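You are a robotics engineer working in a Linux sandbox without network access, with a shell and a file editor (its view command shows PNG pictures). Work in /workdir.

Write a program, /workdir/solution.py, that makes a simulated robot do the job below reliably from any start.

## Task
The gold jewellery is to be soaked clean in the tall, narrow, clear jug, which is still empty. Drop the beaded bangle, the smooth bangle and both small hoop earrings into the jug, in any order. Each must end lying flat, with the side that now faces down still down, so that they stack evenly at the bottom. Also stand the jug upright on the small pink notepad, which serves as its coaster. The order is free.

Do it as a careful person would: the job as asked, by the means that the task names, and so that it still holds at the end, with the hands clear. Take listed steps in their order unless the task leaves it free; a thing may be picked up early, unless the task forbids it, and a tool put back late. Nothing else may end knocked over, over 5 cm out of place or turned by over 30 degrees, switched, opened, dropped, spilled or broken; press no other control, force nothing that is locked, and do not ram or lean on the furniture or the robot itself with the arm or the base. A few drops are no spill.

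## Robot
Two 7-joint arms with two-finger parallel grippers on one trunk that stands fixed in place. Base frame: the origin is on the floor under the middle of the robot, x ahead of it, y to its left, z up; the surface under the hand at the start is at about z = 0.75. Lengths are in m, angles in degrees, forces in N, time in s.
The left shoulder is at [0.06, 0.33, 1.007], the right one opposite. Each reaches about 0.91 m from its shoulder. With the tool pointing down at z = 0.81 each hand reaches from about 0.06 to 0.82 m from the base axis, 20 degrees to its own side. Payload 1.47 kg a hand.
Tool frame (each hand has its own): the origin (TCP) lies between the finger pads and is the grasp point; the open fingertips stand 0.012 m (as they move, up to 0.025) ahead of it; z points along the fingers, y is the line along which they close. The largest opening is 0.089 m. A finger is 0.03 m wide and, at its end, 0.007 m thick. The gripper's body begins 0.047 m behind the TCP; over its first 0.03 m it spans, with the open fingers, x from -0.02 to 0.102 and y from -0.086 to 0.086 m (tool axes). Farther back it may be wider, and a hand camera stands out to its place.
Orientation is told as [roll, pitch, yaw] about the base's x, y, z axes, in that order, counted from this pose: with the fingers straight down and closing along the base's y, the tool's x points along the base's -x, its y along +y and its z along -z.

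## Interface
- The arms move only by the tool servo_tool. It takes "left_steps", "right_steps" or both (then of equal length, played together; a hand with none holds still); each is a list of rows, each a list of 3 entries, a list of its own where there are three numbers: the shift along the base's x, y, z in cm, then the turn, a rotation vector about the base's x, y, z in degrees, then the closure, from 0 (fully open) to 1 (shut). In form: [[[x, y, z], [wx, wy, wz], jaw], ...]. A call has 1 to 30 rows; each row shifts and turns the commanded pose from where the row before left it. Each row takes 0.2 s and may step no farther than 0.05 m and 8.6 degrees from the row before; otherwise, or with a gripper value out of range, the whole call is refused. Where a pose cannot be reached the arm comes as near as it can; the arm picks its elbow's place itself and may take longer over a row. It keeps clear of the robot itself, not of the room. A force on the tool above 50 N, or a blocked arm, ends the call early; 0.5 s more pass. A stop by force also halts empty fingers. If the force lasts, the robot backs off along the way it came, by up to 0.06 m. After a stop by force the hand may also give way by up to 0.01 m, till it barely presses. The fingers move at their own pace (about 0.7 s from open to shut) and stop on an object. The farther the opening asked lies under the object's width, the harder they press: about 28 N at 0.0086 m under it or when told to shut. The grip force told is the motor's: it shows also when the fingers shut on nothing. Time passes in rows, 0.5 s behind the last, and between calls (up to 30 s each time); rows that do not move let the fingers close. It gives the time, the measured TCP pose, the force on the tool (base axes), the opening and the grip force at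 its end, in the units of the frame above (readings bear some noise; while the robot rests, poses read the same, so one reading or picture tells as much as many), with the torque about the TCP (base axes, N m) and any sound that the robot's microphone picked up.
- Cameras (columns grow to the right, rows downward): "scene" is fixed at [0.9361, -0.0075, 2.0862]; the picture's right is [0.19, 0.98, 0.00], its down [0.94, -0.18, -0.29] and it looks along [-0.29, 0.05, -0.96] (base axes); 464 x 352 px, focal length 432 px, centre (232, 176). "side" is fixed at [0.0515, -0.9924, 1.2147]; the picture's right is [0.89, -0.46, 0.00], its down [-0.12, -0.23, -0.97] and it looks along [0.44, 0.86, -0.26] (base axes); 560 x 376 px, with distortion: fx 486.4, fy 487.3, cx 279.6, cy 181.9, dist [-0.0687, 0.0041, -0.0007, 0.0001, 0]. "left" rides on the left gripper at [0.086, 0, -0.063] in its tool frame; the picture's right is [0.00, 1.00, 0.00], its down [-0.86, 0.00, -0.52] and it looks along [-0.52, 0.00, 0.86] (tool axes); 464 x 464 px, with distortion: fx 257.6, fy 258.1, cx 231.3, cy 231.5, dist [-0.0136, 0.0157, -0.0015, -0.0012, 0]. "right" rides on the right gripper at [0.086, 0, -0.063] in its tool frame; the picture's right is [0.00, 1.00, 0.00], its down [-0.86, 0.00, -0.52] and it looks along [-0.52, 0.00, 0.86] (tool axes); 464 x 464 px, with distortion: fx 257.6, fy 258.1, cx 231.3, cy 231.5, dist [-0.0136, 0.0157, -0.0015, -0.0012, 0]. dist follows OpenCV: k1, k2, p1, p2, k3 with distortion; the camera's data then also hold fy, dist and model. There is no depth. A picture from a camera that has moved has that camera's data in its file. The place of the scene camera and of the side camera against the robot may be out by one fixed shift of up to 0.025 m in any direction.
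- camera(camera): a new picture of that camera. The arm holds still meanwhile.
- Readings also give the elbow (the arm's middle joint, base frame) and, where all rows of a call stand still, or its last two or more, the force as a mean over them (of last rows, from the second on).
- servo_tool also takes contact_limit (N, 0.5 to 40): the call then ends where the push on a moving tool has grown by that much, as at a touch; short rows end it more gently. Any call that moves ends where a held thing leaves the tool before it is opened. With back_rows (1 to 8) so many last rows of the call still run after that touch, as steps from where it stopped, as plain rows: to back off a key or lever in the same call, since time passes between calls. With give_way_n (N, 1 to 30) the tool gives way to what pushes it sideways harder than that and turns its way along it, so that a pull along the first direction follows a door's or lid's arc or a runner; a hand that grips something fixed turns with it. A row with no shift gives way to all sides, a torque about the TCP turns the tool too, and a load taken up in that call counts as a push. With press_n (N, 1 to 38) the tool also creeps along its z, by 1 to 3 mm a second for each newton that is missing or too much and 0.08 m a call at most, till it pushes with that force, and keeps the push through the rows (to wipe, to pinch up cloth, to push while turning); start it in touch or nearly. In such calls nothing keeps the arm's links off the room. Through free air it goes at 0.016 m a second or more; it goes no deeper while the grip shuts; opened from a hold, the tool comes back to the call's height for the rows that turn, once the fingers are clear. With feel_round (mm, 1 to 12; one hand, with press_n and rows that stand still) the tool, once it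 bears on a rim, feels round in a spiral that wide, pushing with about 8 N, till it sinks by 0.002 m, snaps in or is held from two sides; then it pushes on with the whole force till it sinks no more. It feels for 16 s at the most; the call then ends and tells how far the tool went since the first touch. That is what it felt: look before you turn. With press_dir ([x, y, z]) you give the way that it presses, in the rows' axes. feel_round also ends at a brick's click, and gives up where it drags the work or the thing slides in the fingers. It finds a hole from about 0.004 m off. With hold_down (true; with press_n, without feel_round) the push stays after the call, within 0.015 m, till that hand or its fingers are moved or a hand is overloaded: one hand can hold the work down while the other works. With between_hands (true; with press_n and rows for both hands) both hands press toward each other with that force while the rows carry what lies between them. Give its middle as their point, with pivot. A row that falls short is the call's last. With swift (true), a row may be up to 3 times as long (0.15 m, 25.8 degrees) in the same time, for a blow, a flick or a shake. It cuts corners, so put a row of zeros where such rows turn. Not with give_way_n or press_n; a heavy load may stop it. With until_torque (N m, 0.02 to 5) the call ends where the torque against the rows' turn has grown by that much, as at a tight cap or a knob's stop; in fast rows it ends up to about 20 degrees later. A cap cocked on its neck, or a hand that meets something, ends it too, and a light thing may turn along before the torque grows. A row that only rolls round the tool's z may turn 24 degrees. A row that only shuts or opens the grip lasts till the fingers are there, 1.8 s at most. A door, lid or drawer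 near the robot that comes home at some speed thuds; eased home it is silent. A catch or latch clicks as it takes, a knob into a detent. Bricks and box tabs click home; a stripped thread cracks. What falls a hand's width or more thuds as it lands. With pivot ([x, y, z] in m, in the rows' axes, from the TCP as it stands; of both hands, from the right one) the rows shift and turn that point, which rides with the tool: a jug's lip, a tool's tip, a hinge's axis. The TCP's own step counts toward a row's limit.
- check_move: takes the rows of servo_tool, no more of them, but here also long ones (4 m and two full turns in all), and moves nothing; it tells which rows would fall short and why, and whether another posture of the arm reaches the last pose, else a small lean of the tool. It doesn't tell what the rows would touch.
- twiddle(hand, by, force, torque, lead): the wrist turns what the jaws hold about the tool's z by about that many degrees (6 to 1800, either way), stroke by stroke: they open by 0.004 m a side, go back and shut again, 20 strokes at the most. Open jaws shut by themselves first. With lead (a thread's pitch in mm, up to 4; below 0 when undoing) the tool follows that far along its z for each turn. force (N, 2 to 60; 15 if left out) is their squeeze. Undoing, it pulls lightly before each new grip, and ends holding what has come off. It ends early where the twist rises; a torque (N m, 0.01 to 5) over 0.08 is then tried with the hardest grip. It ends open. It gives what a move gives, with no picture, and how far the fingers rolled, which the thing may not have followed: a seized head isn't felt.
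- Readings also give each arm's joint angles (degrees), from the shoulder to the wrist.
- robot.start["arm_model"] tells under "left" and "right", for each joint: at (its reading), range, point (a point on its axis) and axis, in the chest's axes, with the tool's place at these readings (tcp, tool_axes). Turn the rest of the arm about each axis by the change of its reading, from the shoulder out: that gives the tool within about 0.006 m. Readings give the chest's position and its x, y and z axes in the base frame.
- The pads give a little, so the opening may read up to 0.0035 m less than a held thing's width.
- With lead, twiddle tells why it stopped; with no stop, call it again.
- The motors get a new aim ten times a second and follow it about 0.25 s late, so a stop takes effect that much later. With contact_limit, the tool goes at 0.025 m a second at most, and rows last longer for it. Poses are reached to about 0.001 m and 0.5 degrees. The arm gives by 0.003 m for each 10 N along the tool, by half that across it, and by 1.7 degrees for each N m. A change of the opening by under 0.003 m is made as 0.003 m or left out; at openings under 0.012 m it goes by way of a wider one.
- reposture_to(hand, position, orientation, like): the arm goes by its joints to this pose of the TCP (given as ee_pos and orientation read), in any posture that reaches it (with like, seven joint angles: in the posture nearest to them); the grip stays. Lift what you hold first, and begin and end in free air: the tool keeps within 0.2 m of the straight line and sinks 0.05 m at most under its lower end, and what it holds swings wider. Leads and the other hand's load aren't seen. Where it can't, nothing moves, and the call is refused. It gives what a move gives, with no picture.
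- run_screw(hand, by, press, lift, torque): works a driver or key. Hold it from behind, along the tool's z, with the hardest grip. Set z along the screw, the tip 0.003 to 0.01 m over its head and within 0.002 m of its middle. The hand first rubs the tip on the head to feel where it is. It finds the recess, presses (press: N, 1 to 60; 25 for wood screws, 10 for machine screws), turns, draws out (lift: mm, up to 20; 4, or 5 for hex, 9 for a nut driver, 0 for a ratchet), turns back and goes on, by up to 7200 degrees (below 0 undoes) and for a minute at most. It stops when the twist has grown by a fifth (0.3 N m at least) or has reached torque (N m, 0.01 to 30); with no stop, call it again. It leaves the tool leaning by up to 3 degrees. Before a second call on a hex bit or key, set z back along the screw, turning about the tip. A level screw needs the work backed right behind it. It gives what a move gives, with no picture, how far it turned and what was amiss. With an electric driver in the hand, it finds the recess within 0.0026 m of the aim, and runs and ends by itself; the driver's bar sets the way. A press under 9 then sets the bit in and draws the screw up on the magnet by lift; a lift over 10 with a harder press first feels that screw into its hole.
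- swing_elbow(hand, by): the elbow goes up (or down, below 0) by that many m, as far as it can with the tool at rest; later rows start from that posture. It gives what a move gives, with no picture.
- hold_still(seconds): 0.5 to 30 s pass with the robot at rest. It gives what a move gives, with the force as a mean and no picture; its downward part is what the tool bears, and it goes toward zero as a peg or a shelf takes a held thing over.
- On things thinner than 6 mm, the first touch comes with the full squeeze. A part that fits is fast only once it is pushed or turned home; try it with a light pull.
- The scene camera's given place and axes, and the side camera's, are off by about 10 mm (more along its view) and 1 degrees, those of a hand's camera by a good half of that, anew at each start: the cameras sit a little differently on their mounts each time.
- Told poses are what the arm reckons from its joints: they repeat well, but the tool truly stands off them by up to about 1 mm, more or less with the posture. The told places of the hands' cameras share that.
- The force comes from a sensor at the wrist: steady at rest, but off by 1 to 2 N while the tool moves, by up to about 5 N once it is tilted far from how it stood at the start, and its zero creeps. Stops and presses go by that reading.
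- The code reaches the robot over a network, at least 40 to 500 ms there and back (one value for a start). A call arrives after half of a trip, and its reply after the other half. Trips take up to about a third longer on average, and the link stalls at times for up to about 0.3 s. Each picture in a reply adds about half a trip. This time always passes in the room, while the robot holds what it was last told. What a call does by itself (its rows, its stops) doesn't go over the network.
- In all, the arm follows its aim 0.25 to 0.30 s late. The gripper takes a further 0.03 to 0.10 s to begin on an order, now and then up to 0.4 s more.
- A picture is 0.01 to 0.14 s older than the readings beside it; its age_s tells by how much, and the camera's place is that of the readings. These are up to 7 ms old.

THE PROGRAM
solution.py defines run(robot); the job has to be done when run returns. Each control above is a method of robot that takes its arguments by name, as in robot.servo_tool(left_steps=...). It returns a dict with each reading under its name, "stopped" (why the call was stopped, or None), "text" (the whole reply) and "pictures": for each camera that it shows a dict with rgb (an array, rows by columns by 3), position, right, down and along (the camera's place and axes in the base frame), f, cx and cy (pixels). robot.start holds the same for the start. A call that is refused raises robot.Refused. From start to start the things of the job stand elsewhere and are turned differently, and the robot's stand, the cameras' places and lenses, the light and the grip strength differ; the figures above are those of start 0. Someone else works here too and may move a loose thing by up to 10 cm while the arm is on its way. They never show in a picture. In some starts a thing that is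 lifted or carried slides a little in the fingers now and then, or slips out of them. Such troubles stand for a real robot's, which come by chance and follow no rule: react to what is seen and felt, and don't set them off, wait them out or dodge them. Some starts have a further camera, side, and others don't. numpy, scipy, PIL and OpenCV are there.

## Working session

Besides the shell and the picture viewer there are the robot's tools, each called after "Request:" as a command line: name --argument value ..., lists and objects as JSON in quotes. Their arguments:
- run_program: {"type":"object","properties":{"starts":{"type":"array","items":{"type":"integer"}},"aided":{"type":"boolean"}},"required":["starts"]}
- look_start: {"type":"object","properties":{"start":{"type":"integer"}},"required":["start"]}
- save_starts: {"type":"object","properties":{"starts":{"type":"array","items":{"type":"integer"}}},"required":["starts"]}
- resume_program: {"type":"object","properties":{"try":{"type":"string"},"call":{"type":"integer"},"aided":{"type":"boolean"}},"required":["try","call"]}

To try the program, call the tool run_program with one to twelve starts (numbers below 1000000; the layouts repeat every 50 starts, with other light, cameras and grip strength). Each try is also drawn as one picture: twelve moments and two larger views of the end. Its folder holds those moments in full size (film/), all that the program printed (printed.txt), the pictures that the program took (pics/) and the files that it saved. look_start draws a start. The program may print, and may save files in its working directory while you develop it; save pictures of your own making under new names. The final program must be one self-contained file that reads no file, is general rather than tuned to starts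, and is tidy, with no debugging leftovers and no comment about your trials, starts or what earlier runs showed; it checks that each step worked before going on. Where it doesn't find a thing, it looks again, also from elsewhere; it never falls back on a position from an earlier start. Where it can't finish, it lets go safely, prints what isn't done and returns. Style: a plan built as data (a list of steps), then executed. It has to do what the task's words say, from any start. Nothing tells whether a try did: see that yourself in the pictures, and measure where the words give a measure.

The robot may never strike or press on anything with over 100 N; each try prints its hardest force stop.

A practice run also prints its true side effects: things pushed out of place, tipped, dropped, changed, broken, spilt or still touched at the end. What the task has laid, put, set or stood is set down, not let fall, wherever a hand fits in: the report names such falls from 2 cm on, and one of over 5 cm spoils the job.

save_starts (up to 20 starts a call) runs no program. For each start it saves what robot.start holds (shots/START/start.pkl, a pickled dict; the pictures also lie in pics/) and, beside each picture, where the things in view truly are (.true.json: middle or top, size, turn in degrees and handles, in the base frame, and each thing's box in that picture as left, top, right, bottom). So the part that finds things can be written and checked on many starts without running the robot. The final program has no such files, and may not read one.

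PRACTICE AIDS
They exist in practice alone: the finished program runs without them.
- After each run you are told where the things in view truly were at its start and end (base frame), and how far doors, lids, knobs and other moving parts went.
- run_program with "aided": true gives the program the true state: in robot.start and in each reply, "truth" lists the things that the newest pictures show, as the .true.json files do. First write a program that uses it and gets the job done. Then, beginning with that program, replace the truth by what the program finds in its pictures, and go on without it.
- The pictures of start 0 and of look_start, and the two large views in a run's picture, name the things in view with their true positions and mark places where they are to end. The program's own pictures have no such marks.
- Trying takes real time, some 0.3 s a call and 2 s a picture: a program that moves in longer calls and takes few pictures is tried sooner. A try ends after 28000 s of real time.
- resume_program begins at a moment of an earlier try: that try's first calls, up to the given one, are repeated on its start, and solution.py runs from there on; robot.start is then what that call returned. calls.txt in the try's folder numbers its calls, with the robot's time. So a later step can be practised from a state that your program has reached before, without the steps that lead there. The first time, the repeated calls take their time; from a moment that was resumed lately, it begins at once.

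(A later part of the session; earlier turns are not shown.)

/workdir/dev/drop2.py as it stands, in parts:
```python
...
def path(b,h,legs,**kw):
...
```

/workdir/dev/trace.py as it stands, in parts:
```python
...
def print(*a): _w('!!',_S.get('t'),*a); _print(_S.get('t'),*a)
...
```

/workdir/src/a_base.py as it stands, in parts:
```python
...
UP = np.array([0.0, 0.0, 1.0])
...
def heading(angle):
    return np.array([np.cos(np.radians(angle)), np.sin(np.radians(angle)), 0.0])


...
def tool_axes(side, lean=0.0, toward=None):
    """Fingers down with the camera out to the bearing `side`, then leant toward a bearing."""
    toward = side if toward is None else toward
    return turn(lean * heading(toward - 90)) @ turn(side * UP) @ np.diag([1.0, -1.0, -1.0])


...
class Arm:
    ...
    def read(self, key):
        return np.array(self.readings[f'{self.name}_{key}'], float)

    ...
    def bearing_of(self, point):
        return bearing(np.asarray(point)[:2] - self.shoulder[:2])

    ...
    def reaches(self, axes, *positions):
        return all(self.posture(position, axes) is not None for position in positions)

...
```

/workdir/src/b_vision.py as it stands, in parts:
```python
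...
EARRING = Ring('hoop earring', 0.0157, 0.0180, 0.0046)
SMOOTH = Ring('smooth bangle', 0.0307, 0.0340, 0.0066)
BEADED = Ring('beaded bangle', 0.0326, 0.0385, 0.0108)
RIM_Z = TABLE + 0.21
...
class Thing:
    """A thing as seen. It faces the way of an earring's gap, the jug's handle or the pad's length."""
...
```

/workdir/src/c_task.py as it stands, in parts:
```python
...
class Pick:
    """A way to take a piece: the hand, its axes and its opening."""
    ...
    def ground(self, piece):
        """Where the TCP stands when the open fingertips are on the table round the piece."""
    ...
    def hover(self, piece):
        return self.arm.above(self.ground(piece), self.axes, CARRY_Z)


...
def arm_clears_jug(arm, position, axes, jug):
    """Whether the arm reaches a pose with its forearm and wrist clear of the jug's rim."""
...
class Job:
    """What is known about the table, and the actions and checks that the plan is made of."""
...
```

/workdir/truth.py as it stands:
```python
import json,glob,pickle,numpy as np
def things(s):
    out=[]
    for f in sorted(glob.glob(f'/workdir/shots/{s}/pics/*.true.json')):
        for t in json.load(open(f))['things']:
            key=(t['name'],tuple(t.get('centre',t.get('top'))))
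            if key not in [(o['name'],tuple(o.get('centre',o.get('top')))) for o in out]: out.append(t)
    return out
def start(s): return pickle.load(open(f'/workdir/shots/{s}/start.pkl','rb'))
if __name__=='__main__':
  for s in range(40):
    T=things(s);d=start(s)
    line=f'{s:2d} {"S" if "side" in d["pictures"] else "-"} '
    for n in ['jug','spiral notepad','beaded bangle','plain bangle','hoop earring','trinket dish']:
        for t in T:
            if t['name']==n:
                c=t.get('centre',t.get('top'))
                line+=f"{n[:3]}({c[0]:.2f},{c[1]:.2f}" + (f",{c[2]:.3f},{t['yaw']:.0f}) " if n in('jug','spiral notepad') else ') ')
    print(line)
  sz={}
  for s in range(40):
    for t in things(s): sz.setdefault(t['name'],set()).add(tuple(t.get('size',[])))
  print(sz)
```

```bash
cd /workdir && sed -n 360,700p src/c_task.py; cat dev/trace.py
```

```text
            picks = [Pick(arm, tool_axes(side, lean), min(OPEN, 2 * piece.kind.outer + 0.01))
                     for side, lean in itertools.product(range(0, 360, 10), (0, 12, 22, 32, 42, 52))]
            costs = {pick: self.pick_cost(piece, pick, depth_of) for pick in picks}
            for pick in sorted((pick for pick in picks if costs[pick] is not None), key=costs.get):
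                ground = pick.ground(piece)
                beyond = ground - 0.003 * UP + 0.008 * heading(arm.bearing_of(ground))
                if (arm_clears_jug(arm, beyond, pick.axes, self.jug) and arm.reaches(pick.axes, ground + 0.11 * UP)
                        and pick.hover(piece) is not None):
                    return pick
        return None

    def sight_piece(self, arm, piece):
        """Look at a piece again and make sure that it has not moved."""
        view = self.cameras.look(arm)
        seen = fit_ring(view, piece.kind, piece.centre)
        if seen is None or apart(seen.centre, piece.centre) > 0.009:
            raise StepFailed(f'the {piece.kind.name} is no longer where it was')
        self.follow_up(piece, seen, view, 0.009)
        piece.facing = seen.facing
        self.cameras.calibrate()
        return view, seen

    def reach_for(self, piece, pick):
        """Bring the open fingers down round a piece, looking at it on the way, till they touch the table."""
        arm = pick.arm
        self.take_turn(arm)
        arm.swing(pick.hover(piece), pick.axes)
        arm.jaws(pick.opening)
        view, _ = self.sight_piece(arm, piece)
        jug = find_jug(view, piece.centre, 0.2)
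        if jug and apart(jug.centre, self.jug.centre) > 0.02:
            raise StepFailed('the jug has moved')
        arm.go(pick.ground(piece) + 0.11 * UP, pick.axes)
        touched = arm.feel_to(pick.ground(piece) + 0.024 * UP, 4, 0.005)
        if not touched:
            _, seen = self.sight_piece(arm, piece)
            piece.centre = (piece.centre + seen.centre) / 2
            ground = pick.ground(piece)
            arm.go(ground + 0.018 * UP, pick.axes)
            arm.feel_to(ground - 0.006 * UP, 3, 0.002)
            touched = arm.position[2] > ground[2] + 0.003
        if touched:
            self.failed_picks.append((piece.centre, pick.axes))
            raise StepFailed(f'the hand met something above the {piece.kind.name}')
        # The fingertips come forward as they close; they are to end just on the table.
        growth = tip_ahead(2 * piece.kind.outer - 0.002) - tip_ahead(pick.opening)
        arm.go(arm.position - pick.axes[:, 2] * (growth - 0.0007), pick.axes)

    def feel_width(self, piece, pick):
        """The piece's width under a full squeeze.

        The smooth bangle has eight sides, and leaves the fingers most calmly when they hold it
        neither by two sides nor by two corners; the hand is turned till they do.
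        """
        arm = pick.arm
        for way in (1, -1, -1, 0):
            width = arm.jaws(0)
            if not -0.008 < width - 2 * piece.kind.outer < 0.005:
                self.failed_picks.append((piece.centre, pick.axes))
                raise StepFailed(f'the fingers missed the {piece.kind.name}')
            turned = turn(way * (10 if width < 0.066 else 14) * UP) @ pick.axes
            if piece.kind is not SMOOTH or 0.0645 < width < 0.0671 or not way:
                break
            if arm.reaches(turned, arm.position, arm.position + 0.11 * UP):
                arm.jaws(0.076)
                arm.go(arm.position, turned)
                pick.axes = turned
        return width

    def grip_lightly(self, piece, pick):
        """Hold a piece with a few newtons: a hard squeeze would flick it over as it is let go."""
        arm, width = pick.arm, self.feel_width(piece, pick)
        under, step = 0.0008, 0.0002
        for _ in range(10):
            arm.jaws(width + 0.005)
            reached, force = arm.jaws(width - under), arm.read('finger_force')
            if reached < width - under - 0.0008:
                width, under = self.feel_width(piece, pick), 0.0008
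            elif force < 1.7:
                under += step
            elif force > 9:
                under, step = under - 0.00013, 0.0001
            else:
                return
        arm.jaws(width - 0.0015)

    def see_held(self, arm, piece, grip, most_tilt):
        """Look at the piece in the fingers; gives the picture and the piece's centre."""
        view = self.cameras.look(arm)
        expected = arm.position + arm.orientation @ grip
        held = fit_held(view, piece.kind, expected, arm.orientation[:, 1])
        if held is None or apart(held[0], expected) > 0.007 or abs(held[1]) > most_tilt:
            raise StepFailed(f'the {piece.kind.name} slipped')
        return view, held[0]

    def plan_release(self, arm, piece, axes, grip):
        """The hand's axes over the jug and the piece's offset from the jug's axis.

        The earrings go to opposite sides, gap outward, so that the bangles lie evenly on them.
        """
        to_table = turn(self.jug.facing * UP)
        first = piece.kind is EARRING and EARRING not in self.landed
        offset, best = np.zeros(3), 0
        if piece.kind is EARRING and not first:
            offset = -EARRING_ASIDE * heading(bearing(to_table @ self.landed[EARRING]))
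            best = wrap(bearing(offset) - piece.facing)
        if piece.kind is BEADED and SMOOTH in self.landed:
            offset = to_table @ self.landed[SMOOTH]
            offset = offset / max(1, np.linalg.norm(offset) / 0.004)
        for spin in sorted(best + np.arange(-180, 180, 10), key=lambda spin: abs(spin - best)):
            turned = turn(spin * UP) @ axes
            if first:
                offset = EARRING_ASIDE * heading(piece.facing + spin)
            tcp = self.jug.centre + offset - turned @ grip
            other_side = self.jug.centre - offset + 0.065 * UP
            if playable(arm, [(tcp + 0.04 * UP, turned), (tcp, turned)]) and (
                    not first or self.left.reaches(tool_axes(self.left.bearing_of(other_side)), other_side)):
                return turned, offset
        raise StepFailed('the jug is out of reach')

    def let_fall(self, arm, piece, grip, axes, offset):
        """Centre the piece over the jug, lower it level into the mouth and open the fingers."""
        height = RIM_Z + 0.002 + piece.kind.thick / 2
        arm.swing(at_height(self.jug.centre + offset, height + 0.033) - axes @ grip, axes)
        view, centre = self.see_held(arm, piece, grip, 12)
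        rim = fit_rim(view, self.jug)
        if rim is None:
            raise StepFailed('the jug has moved')
        aim = at_height((rim + self.jug.centre) / 2 + offset, height)
        for _ in range(3):
            target = arm.position + aim - centre
            arm.follow([(at_height(target, max(target[2], arm.position[2] - 0.02)), axes), (target, axes), (target, axes)], 0.015)
            view, centre = self.see_held(arm, piece, grip, 12)
            if fit_rim(view, self.jug) is None and find_jug(view, self.jug.centre, 0.004, 0.35) is None:
                raise StepFailed('the jug has moved')
            if np.linalg.norm(aim - centre) < 0.0016:
                break
        if np.linalg.norm(aim - centre) > 0.004:
            raise StepFailed(f'the {piece.kind.name} could not be centred')
        arm.jaws(OPEN)
        self.landed.setdefault(piece.kind, turn(-self.jug.facing * UP) @ offset)

    def put_back(self, piece, pick, origin):
        """Set whatever the fingers may still hold down where it was taken."""
        arm = pick.arm
        if arm.position[2] > origin[2] + 0.12:
            arm.rise(CARRY_Z)
            arm.swing(pick.hover(piece), pick.axes)
            arm.go(origin + 0.11 * UP, pick.axes)
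        if arm.position[2] > origin[2] + 0.002:
            arm.go(origin + min(0.016, arm.position[2] - origin[2]) * UP, pick.axes)
            arm.feel_to(origin, 3, 0.002)
        arm.jaws(pick.opening)

    def drop(self, kind):
        """Take a piece of this kind from the table and drop it flat into the jug."""
        self.stage_jug()
        if not any(view.mount is self.cameras.mounts['left'] and apart(view.pose()[0], self.jug.centre) < 0.1
                   and view.pose()[0][2] < 1.18 for view, _ in self.jug.sightings):
            self.inspect_jug(self.left)
        pieces = self.on_table(kind)
        if not pieces:
            raise StepFailed(f'no {kind.name} was found on the table')
        piece = max(pieces, key=lambda piece: (piece.kind is kind, -len(self.failures_at(piece)),
                                               apart(piece.centre, self.left.shoulder)))
        pick = self.plan_pick(piece)
        if pick is None:
            self.failed_picks.append((piece.centre, TOOL_DOWN))
            raise StepFailed(f'the {kind.name} cannot be reached')
        arm = pick.arm
        self.reach_for(piece, pick)
        self.pieces.remove(piece)
        origin = arm.position
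        try:
            self.grip_lightly(piece, pick)
            grip = (piece.centre - arm.position) @ pick.axes * [1, 0, 1]
            arm.go(origin + 0.016 * UP, pick.axes, pace=0.008)
            self.see_held(arm, piece, grip, 8)
            axes, offset = self.plan_release(arm, piece, pick.axes, grip)
            arm.follow([(origin + 0.11 * UP, pick.axes), (pick.hover(piece), pick.axes)], pace=0.045)
            self.let_fall(arm, piece, grip, axes, offset)
        except StepFailed:
            self.put_back(piece, pick, origin)
            raise

    def dropped(self, kind):
        """Whether the gold on the jug's floor has grown by a piece of this kind."""
        view = self.inspect_jug(self.left)
        gold = gold_area(view, self.jug)
        if gold < self.gold + 0.25 * 2 * np.pi * kind.radius * kind.thick:
            return False
        self.gold = gold
        ring = None
        if kind is SMOOTH:
            ring = fit_ring(view, SMOOTH, at_height(self.jug.centre, JUG_FLOOR + EARRING.thick + SMOOTH.thick / 2))
        elif self.wanted.count(kind) == 2:
            ring = next((ring for ring in find_rings(view, self.jug.centre, 0.03, JUG_FLOOR) if ring.kind is kind), None)
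        if ring:
            self.landed[kind] = turn(-self.jug.facing * UP) @ at_height(ring.centre - self.jug.centre, 0)
        self.wanted.remove(kind)
        return True

    # Standing the jug on the notepad.

    def grip_handle(self, arm, grip, axes):
        """Reach so far past the handle that it lies behind the pads and the tips prop the jug's wall.

        Gives the load that the empty hand read.
        """
        outward = heading(self.jug.facing)
        arm.swing(grip + 0.09 * UP + 0.012 * outward, axes)
        arm.jaws(0.055)
        if arm.feel_to(grip + 0.012 * UP + 0.012 * outward, 4, 0.005):
            raise StepFailed('the hand met something above the handle')
        unloaded = arm.load()
        for deeper in (0, 0.004, 0.008):
            arm.feel_to(grip - deeper * outward, 4, 0.003)
            if 0.007 < arm.jaws(0) < 0.019:
                return unloaded
            arm.jaws(0.055)
        raise StepFailed('the handle was missed')

    def carry_to_pad(self, arm, lean, spin, unloaded):
        """Carry the lifted jug in short legs; after each, feel that it hangs free and look at the pad."""
        centre, facing, width = self.jug.centre, self.jug.facing, arm.width
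        grip, last_facing = HANDLE_GRIP + (JUG_LIFT + self.jug_floor - TABLE) * UP, facing + spin
        while True:
            if arm.load() - unloaded < 6.5 or abs(arm.width - width) > 0.0015:
                raise StepFailed('the jug slipped in the fingers')
            if apart(centre, self.pad.centre) < 0.2:
                pad = find_pad(self.cameras.look(arm), self.pad.centre, 0.11)
                if pad and apart(pad.centre, self.pad.centre) > 0.015:
                    self.pad = pad
            way = apart(centre, self.pad.centre)
            if way < 0.002:
                return
            share = min(1, (0.1 if way > 0.22 else 0.05) / way)
            leg_end, leg_spin = centre + share * (self.pad.centre - centre), share * (last_facing - facing)
            arm.follow(jug_path(centre, facing, leg_end, leg_spin, grip, tool_axes(180, lean))[1:], pace=0.02)
            centre, facing = leg_end, facing + leg_spin
            self.jug = Thing('jug', at_height(centre, RIM_Z), wrap(facing))

    def stand_jug(self):
        """Carry the jug low over the table by its handle and set it down on the middle of the pad."""
        arm = self.right
        if self.jug is None or self.pad is None:
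            raise StepFailed('the jug or the notepad was not found')
        self.stage_jug()
        self.pad = find_pad(self.look_down(arm, self.pad.centre, 1.16), self.pad.centre, 0.12) or self.pad
        self.inspect_jug(arm)
        plan = plan_carry(arm, self.jug.centre, self.jug.facing, self.pad)
        if plan is None:
            raise StepFailed('the handle cannot be reached')
        lean, spin = plan
        rotation = turn(self.jug.facing * UP)
        grip, axes = at_height(self.jug.centre, self.jug_floor) + rotation @ HANDLE_GRIP, rotation @ tool_axes(180, lean)
        unloaded = self.grip_handle(arm, grip, axes)
        on_table = arm.position[2] - self.jug_floor + TABLE
        try:
            arm.go(grip + JUG_LIFT * UP, axes, pace=0.008)
            self.carry_to_pad(arm, lean, spin, unloaded)
        finally:
            arm.feel_to(at_height(arm.position, on_table - 0.006), 6, 0.002)
            self.jug_floor = PAD_Z if arm.position[2] > on_table + 0.004 else TABLE
            self.jug = Thing('jug', at_height(self.jug.centre, self.rim_z), self.jug.facing)
            arm.jaws(0.06)
            arm.go(arm.position + 0.012 * UP - 0.012 * heading(bearing(arm.orientation[:, 0])), pace=0.01)
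            arm.rise(grip[2] + 0.1)

    def stands_on_pad(self):
        """Whether the jug came to rest at the pad's height, and is seen upright over its middle."""
        self.inspect_jug(self.right)
        return self.pad is not None and self.jug_floor > TABLE and apart(self.jug.centre, self.pad.centre) < 0.018

    def clear_hands(self):
        for arm in (self.right, self.left):
            self.park(arm)

    def hands_are_clear(self):
        return all(arm.position[2] > CLEAR_Z for arm in (self.left, self.right))


# ---------------------------------------------------------------- the plan

@dataclass
class Step:
    name: str
    action: object
    check: object
    arguments: tuple = ()


PLAN = [
    Step('find the jug, the notepad and the jewellery', Job.survey, Job.all_found),
    Step('bring the jug within reach', Job.stage_jug, Job.jug_is_handy),
    Step('drop the first hoop earring into the jug', Job.drop, Job.dropped, (EARRING,)),
    Step('drop the second hoop earring into the jug', Job.drop, Job.dropped, (EARRING,)),
    Step('drop the smooth bangle into the jug', Job.drop, Job.dropped, (SMOOTH,)),
    Step('drop the beaded bangle into the jug', Job.drop, Job.dropped, (BEADED,)),
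    Step('stand the jug on the notepad', Job.stand_jug, Job.stands_on_pad),
    Step('take the hands away', Job.clear_hands, Job.hands_are_clear),
]
RETRIES_PER_STEP, RETRIES_IN_ALL = 4, 14


def attempt(job, step, look_first):
    """Try a step once and tell whether its check passes."""
    try:
        if look_first and step.action is not Job.survey:
            job.survey()
        step.action(job, *step.arguments)
    except StepFailed as failure:
        print(f'{step.name}: {failure}')
    try:
        return step.check(job, *step.arguments)
    except StepFailed as failure:
        print(f'{step.name}: {failure}')
        return False


def run(robot):
    job, retries_left, undone = Job(robot), RETRIES_IN_ALL, []
    for step in PLAN:
        done = attempt(job, step, False)
        for _ in range(min(RETRIES_PER_STEP, retries_left)):
            if done:
                break
            done, retries_left = attempt(job, step, True), retries_left - 1
        if not done:
            undone.append(step.name)
    print(f'Not done: {"; ".join(undone)}.' if undone else 'Done.')

# ---- development trace (not part of the final program)
import pickle, time as _time
_LOG=[]; _T={}; _S={'elbow':0,'t':0}; _CAP=520
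class _Cap(Exception): pass
def _truth(rd):
    t=rd.get('truth')
    if t is None: return
    t=t['things'] if isinstance(t,dict) else t
    for n in {u['name'] for u in t}:
        new=[u for u in t if u['name']==n]
        if n in ('spiral notepad','trinket dish') and n in _T and apart(new[0]['centre'],_T[n][0]['centre'])>.004: _w('   MOVED',n,_S['t'],_mm(np.array(new[0]['centre'])-_T[n][0]['centre']))
        _T[n]=new
_N={EARRING:'hoop earring',SMOOTH:'plain bangle',BEADED:'beaded bangle'}
def _near(p):
    c=[u for n in _N.values() for u in _T.get(n,[])]
    return min(c,key=lambda u:np.linalg.norm(np.array(u['centre'])-p)) if c else None
def _jug():
    if 'water jug' not in _T: return None
    j=_T['water jug'][0]; return np.array([*j['centre'][:2],RIM_Z])-.024*heading(j['yaw']),j['yaw'],j['tilt']
def _mm(v): return ','.join(f'{x*1000:.0f}' for x in v)
def _w(*a): _LOG.append(' '.join(map(str,a))); open('trace.txt','w').write('\n'.join(_LOG)+'\n')
def _wrap(cls,name,after=None,before=None):
    f=getattr(cls,name)
    def g(self,*a,**k):
        if before: before(self,*a,**k)
        r=f(self,*a,**k)
        if after: after(self,r,*a,**k)
        return r
    setattr(cls,name,g)
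    for st in PLAN:
        if st.action is f: st.action=g
        if st.check is f: st.check=g
def _note(arm,reply,control,**k):
    if 'time' in reply: _S['t']=reply['time']
    _truth(reply)
    if 'time' not in reply: return
    r=reply['stopped']
    _S['elbow']=max(_S['elbow'],reply['left_elbow'][1] if reply['time']>12 else 0)
    if r and 'changed by' not in r and not('left the tool' in r and arm.position[2]<.79 and arm.opening>arm.width-.0005): _w('   stop',reply['time'],arm.name,r[:70],arm.position)
    if 'heard' in reply.get('text','') and arm.opening<OPEN: _w('   heard',reply['time'],reply['text'][reply['text'].index('heard'):][:30].split('\n')[0],arm.position)
    if reply['time']>_CAP: raise _Cap()
_wrap(Arm,'call',_note)
_PICS=[]
def _look(c,v,arm):
    _PICS.append(dict(time=_S['t'],arm=arm.name,pos=arm.position,axes=arm.orientation,w=arm.width,mount=v.mount.copy(),truth=dict(_T),eye=np.array(v.picture['position']))); pickle.dump(_PICS,open('looks.pkl','wb'))
_wrap(Cameras,'look',_look)
def _survey(j,r):
    _w('survey t',_S['t'],'views',len(j.free.sights),[f"{p.kind.name[0]}{len(p.sightings)}({_mm((p.centre-_near(p.centre)['centre'])[:2]) if _near(p.centre) else p.centre.round(2)})" for p in j.pieces],'jug',j.jug and j.jug.centre[:2].round(3),j.jug and j.jug.facing and round(j.jug.facing),'pad',j.pad and j.pad.centre[:2].round(3))
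_wrap(Job,'survey',_survey)
_wrap(Job,'move_by_rim',lambda j,r,arm,poses:_w('rim',arm.name,'t',_S['t'],poses[0][0].round(2),poses[-1][0].round(2),len(poses)))
def _insp(j,v,arm):
    t=_jug()
    _w('  jug',arm.name,j.jug.centre[:2].round(3),*(('err',_mm((j.jug.centre-t[0])[:2]),round(wrap(j.jug.facing-t[1]))) if t else ()),f'q{j.jug.quality:.2f} gold {gold_area(v,j.jug)*1e6:.0f}')
_wrap(Job,'inspect_jug',_insp)
def _pick(j,piece,pick):
    _S['pk']=(piece,pick)
    _w('pick',piece.kind.name,piece.centre[:2].round(3),pick.arm.name,f'side {bearing(pick.axes[:,0]):.0f} lean {np.degrees(np.arcsin(pick.axes[2,0])):.0f} cost {j.pick_cost(piece,pick,j.free.intrusion(j.flat_things()+[(j.jug.centre,.075)])):.3f} t',_S['t'])
_wrap(Job,'reach_for',before=_pick)
def _sight(j,r,arm,piece):
    v,s=r; t=_near(piece.centre)
    _w('  sight',*(('ba',_mm((piece.centre-t['centre'])[:2]),'seen',_mm((s.centre-t['centre'])[:2]),round(wrap(s.facing-t['yaw'])) if piece.kind is EARRING else '','tilt',t['tilt']) if t else ()),s.kind.name[:2],f'q{s.quality:.2f}',f'post {post_side(v,s):.3f}' if piece.kind is EARRING else '')
_wrap(Job,'sight_piece',_sight)
def _gl0(j,piece,pick): _S['g']=[]
def _jaws(arm,w,o):
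    if 'g' in _S and (o<w-.0003 or arm.read('finger_force')>.6): _S['g'].append(f"{w*1000:.1f}/{float(arm.read('finger_force')):.1f}")
_wrap(Arm,'jaws',_jaws)
_wrap(Job,'grip_lightly',lambda j,r,p,k:_w('  grip',*_S.pop('g'),'z',k.arm.position[2],'Fz',k.arm.read('contact_force')[2]),_gl0)
def _held(j,r,arm,piece,grip,most):
    t=_near(r[1]); jg=_jug()
    _w('  held t',_S['t'],f"F {float(arm.read('finger_force')):.1f} off",_mm((r[1]-arm.position-arm.orientation@grip)@arm.orientation),*(('err',_mm(r[1]-t['centre']),'true tilt',t['tilt'],'from jug',_mm((np.array(t['centre'])-jg[0])) if jg else '') if t else ()))
_wrap(Job,'see_held',_held)
def _inside():
    jg=_jug()
    if not jg: return ''
    return ' '.join(f"{n[0]}({_mm((np.array(t['centre'])-jg[0])[:2])},{(t['centre'][2]-.758)*1000:.0f})t{t['tilt']}" for n in _N.values() for t in _T.get(n,[]) if apart(t['centre'],jg[0])<.06)
_wrap(Job,'dropped',lambda j,r,k:_w('dropped',r,'t',_S['t'],_inside()))
_wrap(Job,'grip_handle',lambda j,r,arm,g,a:_w('handle w',arm.width,'off',_mm(arm.position-g),'F',arm.read('finger_force'),'unloaded',r))
def _load(arm,r):
    if arm.opening==.045: _w('  unloaded',r)
    if arm.name=='right' and arm.opening==0:
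        j=_T.get('water jug',[{}])[0]
        _w(f"  load t {_S['t']} {r:.1f} w {arm.width*1000:.1f} tq",(arm.read('ft_torque')@arm.orientation).round(2),'true tilt',j.get('tilt'),j.get('centre'))
_wrap(Arm,'load',_load)
def _feel(arm,r,*a,**k):
    if arm.name=='right' and arm.opening==0: _w('  down',r,arm.position[2])
    elif r and 'pk' in _S and arm is _S['pk'][1].arm and arm.position[2]<.9: _w('  touch',_mm((arm.position-_S['pk'][1].ground(_S['pk'][0]))*10),'/10 F',arm.read('contact_force'),'tq',arm.read('ft_torque'))
_wrap(Arm,'feel_to',_feel)
def _stands(j,r):
    jg=_jug(); _w('stands',r,'t',_S['t'],'floor',j.jug_floor,*(('jug-pad',_mm((jg[0]-_T['spiral notepad'][0]['centre'])[:2]),'tilt',jg[2]) if jg and 'spiral notepad' in _T else ()),_inside())
_wrap(Job,'stands_on_pad',_stands)
_run=run; _print=print
def print(*a): _w('!!',_S.get('t'),*a); _print(_S.get('t'),*a)
def run(robot):
    _truth(robot.start)
    try: _run(robot)
    except _Cap: print('CAP')
    _w('elbow',_S['elbow'],'cpu',round(_time.process_time()))
    if 'truth' in robot.start: _print([l for l in _LOG if l.startswith('stands')][-1:])
```

```bash
cd /workdir && cat dev/p1.py; echo ------; cat dev/p2.py; echo -----; cat dev/lk.py; echo ----; cat dev/vis.py; ls runs | tail -20
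```

```text
import sys,glob,time,pickle; sys.path[:0]=['/workdir','/workdir/dev']
from vis import load
from truth import things,start
exec(open('src/a_base.py').read()+open('src/b_vision.py').read()+open('src/c_task.py').read())
for s in [0,1,3,7,11,17,18,22,25,31,34,4]:
    class R: start=start(s)
    j=Job(R); fs=[f for f in sorted(glob.glob(f'runs/027_start{s}/pics/*.png')) if '000_' not in f][:6]
    if s==0:
        for n,e,sd,l in LOOKOUTS: A=tool_axes(sd,l); p=getattr(j,n).posture(np.array(e)-A@CAMERA_AT,A); print(n,e,None if p is None else p.round())
    for f in fs: j.take_in(View(load(f),j.cameras.mounts['left' if 'left' in f else 'right']))
    j.cameras.calibrate(); t=time.time()
    if not j.pad: j.pad=Thing('pad',np.array([t for t in things(s) if t['name']=='spiral notepad'][0]['centre']))
    h=j.jug_is_handy(); line=f'{s} found {j.all_found()} handy {h} {j.jug.centre[:2].round(2)} {j.jug.facing:.0f} {time.time()-t:.1f}s'; t=time.time()
    if not h:
        j.inspect_jug=lambda *a:None; j.move_by_rim=lambda arm,p:print('  rim',arm.name,len(p),np.degrees(np.arcsin(p[0][1][2,0])).round(),end=' ')
        try: j.stage_jug(); line+=f' -> {j.jug.centre[:2].round(2)} {j.jug.facing:.0f} {time.time()-t:.1f}s {j.jug_is_handy()}'
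        except StepFailed as e: line+=str(e)
    print(line); t=time.time(); line='    '
    for p in j.on_table(EARRING)+j.on_table(SMOOTH):
        k=j.plan_pick(p); setattr(k,'cost',j.pick_cost(p,k,j.free.intrusion(j.flat_things()+[(j.jug.centre,.075)]))) if k else 0; line+=f'{p.kind.name[0]}{p.centre[:2].round(2)} '+(f'{k.arm.name[0]} {bearing(k.axes[:,0]):.0f}/{np.degrees(np.arcsin(k.axes[2,0])):.0f} c{k.cost:.2f}; ' if k else 'None ')
    print(line,f'{time.time()-t:.1f}s')
------
import sys,glob,time,pickle; sys.path[:0]=['/workdir','/workdir/dev']
from truth import things,start
exec(open('src/a_base.py').read()+open('src/b_vision.py').read()+open('src/c_task.py').read())
K={'hoop earring':EARRING,'plain bangle':SMOOTH,'beaded bangle':BEADED}
rng=np.random.default_rng(int(sys.argv[1]))
for s in range(40):
    class R: start=start(s)
    j=Job(R); T=things(s)
    j.free.intrusion=lambda h:(lambda p:np.zeros(p.shape[:-1]))
    j.pieces=[Thing(K[t['name']],np.array(t['centre']),t['yaw']) for t in T if t['name'] in K]
    t=[t for t in T if t['name']=='water jug'][0]; j.jug=Thing('jug',at_height(t['centre'],RIM_Z)-.024*heading(t['yaw']),t['yaw'])
    j.pad=Thing('pad',np.array([t for t in T if t['name']=='spiral notepad'][0]['centre']))
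    if int(sys.argv[1]):
        th=[j.jug,j.jug,j.pad][rng.integers(3)]; th.centre=th.centre+.09*heading(rng.uniform(0,360)); j.jug.facing=rng.uniform(-180,180)
    t=time.time(); h=j.jug_is_handy(); line=f'{s} {h} {j.jug.centre[:2].round(2)} {j.jug.facing:.0f} pad {j.pad.centre[:2].round(2)} R{apart(j.pad.centre,j.right.shoulder):.3f}'
    if not h:
        j.inspect_jug=lambda *a:None; A=[]; j.move_by_rim=lambda arm,p:A.append(arm.name[0])
        try: j.stage_jug(); line+=f' {A}-> {j.jug.centre[:2].round(2)} {j.jug.facing:.0f} {time.time()-t:.1f}s {j.jug_is_handy()}'
        except StepFailed as e: line+=f' {e} {time.time()-t:.1f}s'
    line+=f' room {j.room_at_pieces(j.jug).min():.3f} '
    for p in j.pieces:
        k=j.plan_pick(p); setattr(k,'cost',j.pick_cost(p,k,j.free.intrusion(j.flat_things()+[(j.jug.centre,.075)]))) if k else 0
        if not k or k.cost>.07: line+=f'{p.kind.name[0]}{p.centre[:2].round(2)} '+(f'{k.arm.name[0]} {bearing(k.axes[:,0]):.0f}/{np.degrees(np.arcsin(k.axes[2,0])):.0f} c{k.cost:.2f}; ' if k else 'None ')
    print(line)
-----
import sys,pickle,glob,numpy as np
np.set_printoptions(precision=3,suppress=True,linewidth=200)
def looks(run):
    L=pickle.load(open(f'runs/{run}/looks.pkl','rb')); fs=[f for f in sorted(glob.glob(f'runs/{run}/pics/*.png')) if '/000_' not in f]
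    for l,f in zip(L,fs): l['file']=f
    return L
if __name__=='__main__':
    for l in looks(sys.argv[1]):
        if float(sys.argv[2])<=l['time']<=float(sys.argv[3]):
            print(l['time'],l.get('file','')[-13:],l['pos'],l['w'],*[f"{n[:5]}{np.array(t['centre'])} y{t['yaw']} t{t['tilt']}" for n in sys.argv[4:] for t in l['truth'].get(n,[])])
----
import json,cv2,numpy as np
def load(f):
    p=json.load(open(f.replace('.png','.json')))
    p={k:(np.array(v) if isinstance(v,list) else v) for k,v in p.items()}
    p['rgb']=cv2.imread(f)[:,:,::-1].copy(); return p
def proj(p,X):
    d=X-p['position']; z=d@p['along']; x=d@p['right']/z; y=d@p['down']/z
    if 'dist' in p:
        k1,k2,p1,p2,k3=p['dist']; r2=x*x+y*y; k=1+k1*r2+k2*r2*r2+k3*r2**3
        x,y=x*k+2*p1*x*y+p2*(r2+2*x*x),y*k+p1*(r2+2*y*y)+2*p2*x*y
    return np.stack([p['cx']+p['f']*x,p['cy']+p.get('fy',p['f'])*y],-1)
def rect(p,o,ex,ey,xr,yr,res=.0005,grid=.01):
    xs=np.arange(xr[0],xr[1],res); ys=np.arange(yr[1],yr[0],-res)
    X=np.array(o)+xs[None,:,None]*np.array(ex)+ys[:,None,None]*np.array(ey)
    uv=proj(p,X).astype(np.float32)
    im=cv2.remap(p['rgb'][:,:,::-1].copy(),uv[...,0],uv[...,1],cv2.INTER_CUBIC)
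    if grid:
        for gx in np.arange(np.ceil(xr[0]/grid),xr[1]/grid):
            for gy in np.arange(np.ceil(yr[0]/grid),yr[1]/grid):
                big=gx%5==0 and gy%5==0
                cv2.circle(im,(int(round((gx*grid-xr[0])/res)),int(round((yr[1]-gy*grid)/res))),2 if big else 1,(0,0,255) if big else (255,120,0),-1)
    return im
031_start34
031_start4
031_start7
032_start17
033_start100
033_start103
033_start118
033_start50
033_start53
033_start68
034_start103
034_start68
035_start0
035_start100
035_start103
035_start53
036_start18
036_start22
036_start34
036_start7
```

```bash
cd /workdir && time python3 dev/p2.py 0 2>&1 | grep -v -i warn | cut -c1-220
```

```text
0 False [ 0.65 -0.12] 5 pad [ 0.91 -0.13] R0.878 ['r']-> [ 0.58 -0.03] -130 0.5s True room 0.169 
1 False [0.37 0.09] -45 pad [0.78 0.11] R0.843 ['r']-> [0.5  0.03] -121 0.4s True room 0.156 
2 True [ 0.38 -0.09] -10 pad [0.79 0.01] R0.809 room 0.201 
3 False [ 0.6  -0.18] -61 pad [ 0.89 -0.15] R0.851 ['r']-> [ 0.52 -0.09] -132 0.4s True room 0.148 
4 False [0.66 0.05] -175 pad [ 0.9  -0.12] R0.862 ['r']-> [ 0.6  -0.01] -129 0.4s True room 0.168 
5 False [0.63 0.04] 37 pad [ 0.64 -0.16] R0.609 ['r']-> [0.6  0.01] -128 0.7s True room 0.154 
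6 True [0.42 0.  ] -96 pad [0.6  0.06] R0.668 room 0.102 
7 False [ 0.26 -0.01] 80 pad [ 0.78 -0.04] R0.776 ['r']-> [ 0.54 -0.09] -133 0.6s True room 0.160 s[0.27 0.34] l 120/12 c0.64; 
8 False [ 0.68 -0.12] -5 pad [ 0.89 -0.14] R0.855 ['r']-> [ 0.54 -0.09] -133 0.5s True room 0.106 
9 True [0.49 0.05] -51 pad [ 0.81 -0.03] R0.804 room 0.111 
10 False [0.55 0.05] 0 pad [ 0.61 -0.12] R0.586 ['r']-> [ 0.48 -0.05] -126 0.4s True room 0.143 
11 False [ 0.61 -0.17] 177 pad [0.87 0.09] R0.911 ['r']-> [ 0.5  -0.13] -106 0.9s True room 0.087 
12 False [ 0.67 -0.07] 151 pad [ 0.88 -0.05] R0.866 ['r']-> [ 0.54 -0.07] -132 0.4s True room 0.160 
13 False [0.63 0.  ] -86 pad [0.85 0.02] R0.863 ['r']-> [ 0.6  -0.01] -129 0.5s True room 0.157 
14 False [ 0.55 -0.03] -1 pad [0.82 0.02] R0.839 ['r']-> [ 0.54 -0.09] -133 0.5s True room 0.145 
15 False [ 0.65 -0.07] -74 pad [0.86 0.05] R0.886 ['r']-> [ 0.58 -0.03] -130 0.5s True room 0.149 
16 False [0.48 0.01] -2 pad [ 0.75 -0.17] R0.713 ['r']-> [ 0.52 -0.03] -127 0.4s True room 0.153 
17 False [0.44 0.08] -137 pad [0.83 0.12] R0.893 ['r']-> [ 0.52 -0.01] -125 0.5s True room 0.165 
18 False [ 0.7  -0.17] -93 pad [ 0.84 -0.01] R0.843 ['r']-> [ 0.54 -0.07] -132 0.4s True room 0.162 
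19 False [ 0.57 -0.08] 151 pad [ 0.79 -0.03] R0.788 ['r']-> [ 0.58 -0.03] -130 0.6s True room 0.116 
20 False [ 0.55 -0.05] 79 pad [ 0.79 -0.02] R0.793 ['r']-> [ 0.54 -0.07] -132 0.6s True room 0.164 
21 False [ 0.57 -0.03] 34 pad [ 0.8  -0.02] R0.797 ['r']-> [ 0.56 -0.03] -129 0.7s True room 0.172 
22 False [0.61 0.05] -140 pad [ 0.83 -0.2 ] R0.784 ['r']-> [ 0.54 -0.09] -133 0.5s True room 0.152 h[0.76 0.02] None 
23 False [ 0.59 -0.09] -158 pad [ 0.86 -0.17] R0.813 ['r']-> [ 0.54 -0.09] -133 0.5s True room 0.145 
24 False [ 0.6  -0.06] -70 pad [ 0.84 -0.13] R0.806 ['r']-> [ 0.58 -0.03] -130 0.5s True room 0.176 
25 False [ 0.59 -0.05] 108 pad [ 0.88 -0.01] R0.885 ['r']-> [ 0.6  -0.01] -129 0.8s True room 0.085 
26 False [ 0.36 -0.13] -3 pad [0.76 0.11] R0.825 ['r']-> [ 0.54 -0.07] -132 0.7s True room 0.159 
27 False [ 0.54 -0.14] -15 pad [0.79 0.  ] R0.804 ['r']-> [ 0.54 -0.09] -133 0.6s True room 0.139 
28 False [ 0.55 -0.12] -121 pad [0.84 0.07] R0.875 ['r']-> [ 0.48 -0.15] -137 0.6s True room 0.141 
29 False [ 0.56 -0.  ] 38 pad [ 0.8  -0.03] R0.801 ['r']-> [ 0.54 -0.05] -130 0.9s True room 0.148 
30 False [ 0.54 -0.15] 12 pad [0.74 0.02] R0.763 ['r']-> [ 0.56 -0.05] -131 0.7s True room 0.152 
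31 False [0.44 0.06] 95 pad [ 0.62 -0.05] R0.629 ['r']-> [0.46 0.05] -116 0.4s True room 0.159 h[0.86 0.14] l -30/42 c0.73; 
32 False [ 0.48 -0.19] 49 pad [ 0.82 -0.04] R0.812 ['r']-> [ 0.6  -0.01] -129 0.8s True room 0.149 
33 True [ 0.61 -0.02] 117 pad [0.79 0.05] R0.826 room 0.105 
34 False [ 0.39 -0.15] -7 pad [0.76 0.14] R0.848 ['r']-> [ 0.54 -0.05] -130 0.5s True room 0.152 s[0.25 0.36] l 150/12 c0.64; 
35 True [ 0.46 -0.1 ] 128 pad [0.83 0.08] R0.873 room 0.137 
36 False [ 0.53 -0.12] 13 pad [ 0.76 -0.18] R0.721 ['r']-> [ 0.54 -0.05] -130 0.6s True room 0.192 
37 True [ 0.43 -0.12] -124 pad [ 0.66 -0.13] R0.635 room 0.294 
38 True [ 0.59 -0.02] -94 pad [ 0.78 -0.13] R0.750 room 0.098 
39 False [ 0.53 -0.13] 41 pad [ 0.87 -0.15] R0.827 ['r']-> [ 0.56 -0.05] -131 0.7s True room 0.086 
real	0m39.204s
user	0m39.277s
sys	0m0.120s
```

```bash
cd /workdir && time python3 dev/p1.py 2>&1 | cut -c1-220; cat runs/036_start22/trace.txt | cut -c1-200 | head -60
```

```text
left (0.52, 0.04, 1.4) [ 39.  -8.  -0.  81. -12.  78.  24.]
left (0.5, 0.02, 1.2) [ 22.   7.   0.  84.  12.  87. -83.]
left (0.52, 0.3, 1.2) [ 19.  -2.  -0.  94. -12.  89.  99.]
left (0.23, 0.06, 1.3) [  35.  -14.    2.   89.   11.  112. -119.]
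right (0.66, -0.1, 1.3) [ 24.   2.   0.  91. -10.  54.  18.]
left (0.62, 0.08, 1.2) [ 25.  -5.   0. 119. -16.  25.  23.]
right (0.42, -0.22, 1.32) [ 42.  -8.   0.  85. -25. 111. 104.]
right (0.7, -0.25, 1.25) [ 12.   2.   0.  98. -17.  48.  29.]
  rim right 8 0.0 0 found True handy False [ 0.65 -0.12] 5 0.0s -> [ 0.58 -0.03] -130 1.1s True
    h[0.42 0.13] l 20/0 c0.16; h[0.51 0.31] l -30/0 c0.01; b[0.64 0.21] l -140/0 c0.13; s[0.42 0.28] l 20/0 c0.32;  1.6s
  rim right 5 0.0 1 found True handy False [0.37 0.09] -45 0.0s -> [0.5  0.03] -121 0.5s True
    h[0.4  0.22] l -50/0 c0.00; h[0.23 0.15] l -20/0 c0.52; b[0.47 0.33] l -140/0 c0.15; s[0.29 0.37] l 140/52 c1.00;  1.7s
  rim right 5 0.0 3 found True handy False [ 0.6  -0.18] -62 0.0s -> [ 0.52 -0.09] -132 0.6s True
    h[0.65 0.08] l -20/0 c0.00; h[0.64 0.28] l -90/0 c0.41; b[0.64 0.19] l -110/0 c0.01; s[0.46 0.28] l -70/0 c0.31;  1.3s
  rim right 9 0.0 7 found True handy False [ 0.26 -0.01] 80 0.0s -> [ 0.54 -0.09] -133 0.6s True
    h[0.47 0.12] l -40/0 c0.00; h[0.39 0.13] l -20/0 c0.00; b[0.43 0.23] l -10/0 c0.00; s[0.27 0.34] l 130/42 c1.13;  2.1s
  rim right 5 0.0 11 found True handy False [ 0.61 -0.17] 177 0.0s -> [ 0.5  -0.13] -106 1.2s True
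    h[ 0.39 -0.03] l 10/0 c0.48; h[0.65 0.2 ] l -110/0 c0.19; s[0.56 0.08] l -30/0 c0.00; s[0.56 0.2 ] l -20/0 c0.00;  1.2s
  rim right 3 0.0 17 found True handy False [0.44 0.08] -138 0.0s -> [ 0.52 -0.01] -125 0.5s True
    h[0.63 0.24] l -100/0 c0.18; h[0.53 0.33] l -110/0 c0.03; s[0.53 0.22] l -10/0 c0.00; b[0.62 0.32] l -150/0 c0.47;  0.9s
  rim right 3 0.0 18 found True handy False [ 0.69 -0.17] -94 0.0s -> [ 0.54 -0.07] -132 0.4s True
    h[0.57 0.15] l -20/0 c0.00; h[0.73 0.25] l 160/0 c0.56; b[0.67 0.27] l -160/0 c0.46; s[0.45 0.19] l -20/0 c0.29;  1.2s
  rim right 3 0.0 22 found True handy False [0.61 0.05] -140 0.0s -> [ 0.54 -0.09] -133 0.6s True
    h[0.76 0.02] None h[0.51 0.3 ] l -70/0 c0.03; b[0.62 0.24] l -120/0 c0.26; s[0.4  0.28] l -60/0 c0.47;  1.6s
  rim right 8 0.0 25 found True handy False [ 0.59 -0.05] 108 0.0s -> [ 0.6  -0.01] -129 0.6s True
    h[ 0.45 -0.01] l -160/0 c0.06; h[0.52 0.34] l 20/0 c0.18; b[0.6  0.15] l 110/0 c0.01; s[0.42 0.28] l 20/0 c0.35;  1.0s
  rim right 9 0.0 31 found True handy False [0.44 0.06] 94 0.0s -> [0.46 0.05] -116 0.4s True
    h[0.49 0.27] l -10/0 c0.00; h[0.86 0.14] l -30/52 c1.08; b[0.59 0.3 ] l -140/0 c0.27; s[0.47 0.36] l -70/0 c0.18;  1.0s
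  rim right 8 0.0 34 found True handy False [ 0.39 -0.15] -8 0.0s -> [ 0.54 -0.05] -130 1.0s True
    h[0.61 0.16] l -20/0 c0.00; h[0.37 0.38] l -110/0 c0.36; b[0.41 0.25] l -10/0 c0.00; s[0.26 0.36] l 140/42 c1.21;  3.3s
  rim right 4 15.0 4 found True handy False [0.66 0.05] -175 0.0s -> [ 0.6  -0.01] -129 0.4s True
    h[0.68 0.25] l -150/0 c0.49; h[0.37 0.23] l 0/0 c0.45; s[0.48 0.2 ] l -20/0 c0.00; b[0.6  0.22] l -120/0 c0.02;  0.9s
survey t 20.2 views 3 ['b3(-0,1)', 's3(-2,1)', 'h3(2,-1)', 'h3(-2,2)'] jug [0.605 0.052] -140 pad [ 0.837 -0.21 ]
  jug right [0.605 0.053] err 0,0 0 q0.96 gold 0
  down False 0.9428
!! 44.3 bring the jug within reach: the rim was missed
survey t 63.3 views 3 ['b3(-1,0)', 's3(-1,1)', 'h3(-1,-2)', 'h3(-2,1)'] jug [0.648 0.135] -136 pad [ 0.84  -0.205]
  jug right [0.648 0.135] err 0,0 1 q0.83 gold 0
  load t 85.7 7.9 w 6.1 tq [-0.26  0.05 -0.05] true tilt 4 [0.634, 0.112, 0.859]
  down True 0.9796
rim right t 92.4 [0.65 0.09 0.98] [ 0.55 -0.02  0.98] 3
  jug right [0.582 0.021] err -1,1 -1 q0.97 gold 0
survey t 115.8 views 3 ['b3(-0,0)', 's3(-1,1)', 'h3(0,-2)', 'h3(-2,1)'] jug [0.582 0.02 ] -148 pad [ 0.837 -0.205]
  jug right [0.582 0.02 ] err -1,0 0 q0.93 gold 0
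  load t 141.4 8.6 w 6.1 tq [-0.36  0.09 -0.  ] true tilt 4 [0.567, 0.001, 0.879]
  down True 0.955
rim right t 148.7 [ 0.61 -0.02  0.98] [0.58 0.   0.98] 3
  jug right [0.552 0.025] err -1,0 0 q0.94 gold 0
  jug left [0.551 0.025] err -1,0 0 q0.94 gold 0
pick hoop earring [0.759 0.02 ] left side 30 lean 28 cost 0.944 t 160.6
  sight ba -0,-1 seen -1,-1 -2 tilt 0 ho q0.85 post 0.020
  sight ba -0,-1 seen -0,-1 -6 tilt 0 ho q0.93 post 0.096
   stop 180.4 left stopped in row 13 (left hand): the arm was blocked (hand on something  [0.7693 0.0135 0.8076]
!! 180.4 drop the first hoop earring into the jug: the hand met something above the hoop earring
  jug left [0.551 0.026] err -1,0 0 q0.94 gold 0
dropped False t 185.3 
survey t 201.6 views 3 ['b3(-1,0)', 'h3(-0,-1)', 'h3(-2,0)', 's2(-1,0)'] jug [0.551 0.026] -123 pad [ 0.835 -0.205]
  jug left [0.551 0.026] err -1,0 0 q1.00 gold 0
pick hoop earring [0.505 0.304] left side -20 lean 0 cost 0.006 t 207.6
  sight ba -2,0 seen -2,0 -3 tilt 0 ho q0.86 post 0.024
  sight ba -2,0 seen -2,1 -3 tilt 0 ho q0.92 post 0.030
  grip 36.0/25.7 41.1/0.4 36.0/1.7 z 0.7748 Fz 1.0
  held t 233.2 F 1.7 off -0,-0,0 err -3,1,0 true tilt 0 from jug -45,280,-193
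  held t 238.2 F 2.0 off -1,0,0 err -4,0,-0 true tilt 0 from jug -20,5,38
  held t 241.1 F 1.9 off -0,0,0 err -3,1,0 true tilt 0 from jug -20,-0,4
  held t 243.1 F 2.1 off -1,0,0 err -3,1,-0 true tilt 0 from jug -21,2,4
  jug left [0.551 0.026] err -1,0 0 q1.00 gold 402
dropped True t 248.1 h(-32,2,2)t0
pick hoop earring [0.759 0.021] left side -90 lean 44 cost 0.687 t 248.1
  sight ba -1,-1 seen -1,-0 -2 tilt 0 ho q0.88 post 0.010
  sight ba -1,-0 seen -0,0 -4 tilt 0 ho q0.92 post 0.083
!! 276.3 drop the second hoop earring into the jug: the fingers missed the hoop earring
  jug left [0.551 0.026] err -1,0 0 q1.00 gold 407
dropped False t 281.8 h(-32,2,2)t0
survey t 299.4 views 3 ['b3(-1,0)', 'h3(-1,-0)', 'h3(-1,0)', 's2(-1,0)'] jug [0.551 0.026] -123 pad [ 0.835 -0.203]
  jug left [0.551 0.026] err -1,1 0 q0.99 gold 415
pick hoop earring [0.775 0.02 ] left side 20 lean 28 cost 0.919 t 307.6
  sight ba -1,-0 seen -1,-0 -5 tilt 0 ho q0.90 post 0.004
  sight ba -1,-0 seen -1,-0 -7 tilt 0 ho q0.93 post 0.044
!! 326.7 drop the second hoop earring into the jug: the left arm fell short: out of reach
  jug left [0.551 0.026] err -1,1 0 q0.99 gold 419
dropped False t 332.1 h(-32,2,2)t0
survey t 349.9 views 3 ['b3(-1,0)', 'h3(-1,0)', 'h3(-1,-0)', 's2(-1,0)'] jug [0.551 0.026] -123 pad [ 0.835 -0.203]
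  jug left [0.551 0.026] err -1,1 0 q0.99 gold 393
pick hoop earring [0.775 0.02 ] left side 20 lean 28 cost 0.919 t 359.7
  sight ba -1,0 seen -1,-0 -3 tilt 0 ho q0.89 post 0.005
  sight ba -1,-0 seen -1,-0 -6 tilt 0 ho q0.93 post 0.088
!! 380.6 drop the second hoop earring into the jug: the left arm fell short: out of reach
  jug left [0.551 0.026] err -1,1 0 q0.99 gold 401
dropped False t 386.6 h(-32,3,2)t0
survey t 402.6 views 3 ['b3(-1,0)', 'h3(-1,-0)', 'h3(-1,-1)', 's2(-1,0)'] jug [0.551 0.026] -123 pad [ 0.835 -0.203]
  jug left [0.551 0.026] err -1,1 0 q0.99 gold 399
real	2m30.599s
user	2m29.751s
sys	0m1.418s
```

```bash
cd /workdir && cat > dev/p3.py <<'EOF'
import sys,glob,time,pickle; sys.path[:0]=['/workdir','/workdir/dev']
from truth import things,start
exec(open('src/a_base.py').read()+open('src/b_vision.py').read()+open('src/c_task.py').read())
K={'hoop earring':EARRING,'plain bangle':SMOOTH,'beaded bangle':BEADED}
s=int(sys.argv[1])
class R: start=start(s)
j=Job(R); T=things(s)
print([(t['name'],t['centre'],t.get('yaw')) for t in T])
j.pieces=[Thing(K[t['name']],np.array(t['centre']),t['yaw']) for t in T if t['name'] in K]
j.jug=Thing('jug',np.array([.54,-.09,RIM_Z]),-133)
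p=max(j.pieces,key=lambda p:p.centre[0]); print(p.centre,p.facing, j.left.bearing_of(p.centre), j.right.bearing_of(p.centre))
for arm in (j.left,j.right):
  for lean in (6,12,17,22,27,32,42,52):
    row=''
    for side in range(-120,121,10):
        k=Pick(arm,tool_axes(side,lean),.046); g=k.ground(p)
        b=g-0.003*UP+0.008*heading(arm.bearing_of(g))
        row+=('.' if not arm.reaches(k.axes,g) else 'r' if not arm.reaches(k.axes,b) else 'j' if not arm_clears_jug(arm,b,k.axes,j.jug) else 'u' if not arm.reaches(k.axes,g+.11*UP) else 'h' if k.hover(p) is None else 'O')+(' ' if side%30==0 else '')
    print(arm.name[0],lean,row)
EOF
python3 dev/p3.py 22; python3 dev/p3.py 31
```

```text
[('beaded bangle', [0.594, 0.303, 0.755], -158.0), ('plain bangle', [0.471, 0.366, 0.753], -37.0), ('hoop earring', [0.858, 0.138, 0.752], 122.0), ('hoop earring', [0.493, 0.271, 0.752], 153.0), ('water jug', [0.437, 0.086, 0.855], 95.0), ('spiral notepad', [0.625, -0.054, 0.754], -138.0), ('trinket dish', [0.643, 0.415, 0.759], 0.0)]
[0.858 0.138 0.752] 122.0 -13.533468767482917 30.38170530894719
l 6 . ... ... ... ... ... ... ... ... 
l 12 . ... ... ... ... ... ... ... ... 
l 17 . ... ... ... ... ... ... ... ... 
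l 22 . ... ... ... ... ... ... ... ... 
l 27 . ... ... ... ... ... ... ... ... 
l 32 . ... ... ..r OOO r.. ... ... ... 
l 42 . ... ... OOO OOO OO. ... ... ... 
l 52 . ... ..r OOO O.O OOO ... ... ... 
r 6 . ... ... ... ... ... ... ... ... 
r 12 . ... ... ... ... ... ... ... ... 
r 17 . ... ... ... ... ... ... ... ... 
r 22 . ... ... ... ... ... ... ... ... 
r 27 . ... ... ... ... ... ... ... ... 
r 32 . ... ... ... ... ... ... ... ... 
r 42 . ... ... ... ... ... ... ... ... 
r 52 . ... ... ... ... ... ... ... ... Traceback (most recent call last):
  File "/workdir/dev/p3.py", line 8, in <module>
    print([(t['name'],t['centre'],t.get('yaw')) for t in T])
                      ~^^^^^^^^^^
KeyError: 'centre'
```

```bash
cd /workdir && ls runs/036_start22 runs/036_start22/pics | head -80; python3 dev/lk.py 036_start22 248 282 'hoop earring'; grep -n "" runs/036_start22/calls.txt | sed -n 1,3p
```

```text
runs/036_start22:
calls.txt
film
film.png
looks.pkl
pics
printed.txt
solution.py
trace.txt

runs/036_start22/pics:
000_left.json
000_left.png
000_right.json
000_right.png
000_scene.json
000_scene.png
000_side.json
000_side.png
004_left.json
004_left.png
007_left.json
007_left.png
010_left.json
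010_left.png
014_right.json
014_right.png
031_left.json
031_left.png
034_left.json
034_left.png
037_left.json
037_left.png
041_right.json
041_right.png
060_right.json
060_right.png
063_right.json
063_right.png
068_left.json
068_left.png
071_left.json
071_left.png
074_left.json
074_left.png
078_right.json
078_right.png
096_right.json
096_right.png
101_left.json
101_left.png
106_left.json
106_left.png
110_left.json
110_left.png
116_left.json
116_left.png
119_left.json
119_left.png
121_left.json
121_left.png
124_left.json
124_left.png
126_left.json
126_left.png
131_left.json
131_left.png
134_left.json
134_left.png
143_left.json
143_left.png
147_left.json
147_left.png
149_left.json
149_left.png
151_left.json
151_left.png
155_left.json
155_left.png
160_left.json
248.1 /155_left.png [0.506 0.047 1.051] 0.0887 hoop [0.759 0.022 0.752] y-120.0 t0 hoop [0.52  0.027 0.76 ] y178.0 t0
255.7 /160_left.png [0.722 0.041 1.026] 0.0483 hoop [0.759 0.022 0.752] y-120.0 t0 hoop [0.52  0.027 0.76 ] y178.0 t0
263.9 /163_left.png [0.759 0.025 0.802] 0.0483 hoop [0.759 0.022 0.752] y-120.0 t0 hoop [0.52  0.027 0.76 ] y178.0 t0
281.8 /175_left.png [0.505 0.047 1.052] 0.0476 hoop [0.776 0.02  0.752] y-125.0 t0 hoop [0.52  0.027 0.76 ] y178.0 t0
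1:1 3.6 s reposture_to
2:2 8.0 s reposture_to
3:3 8.2 s camera
```

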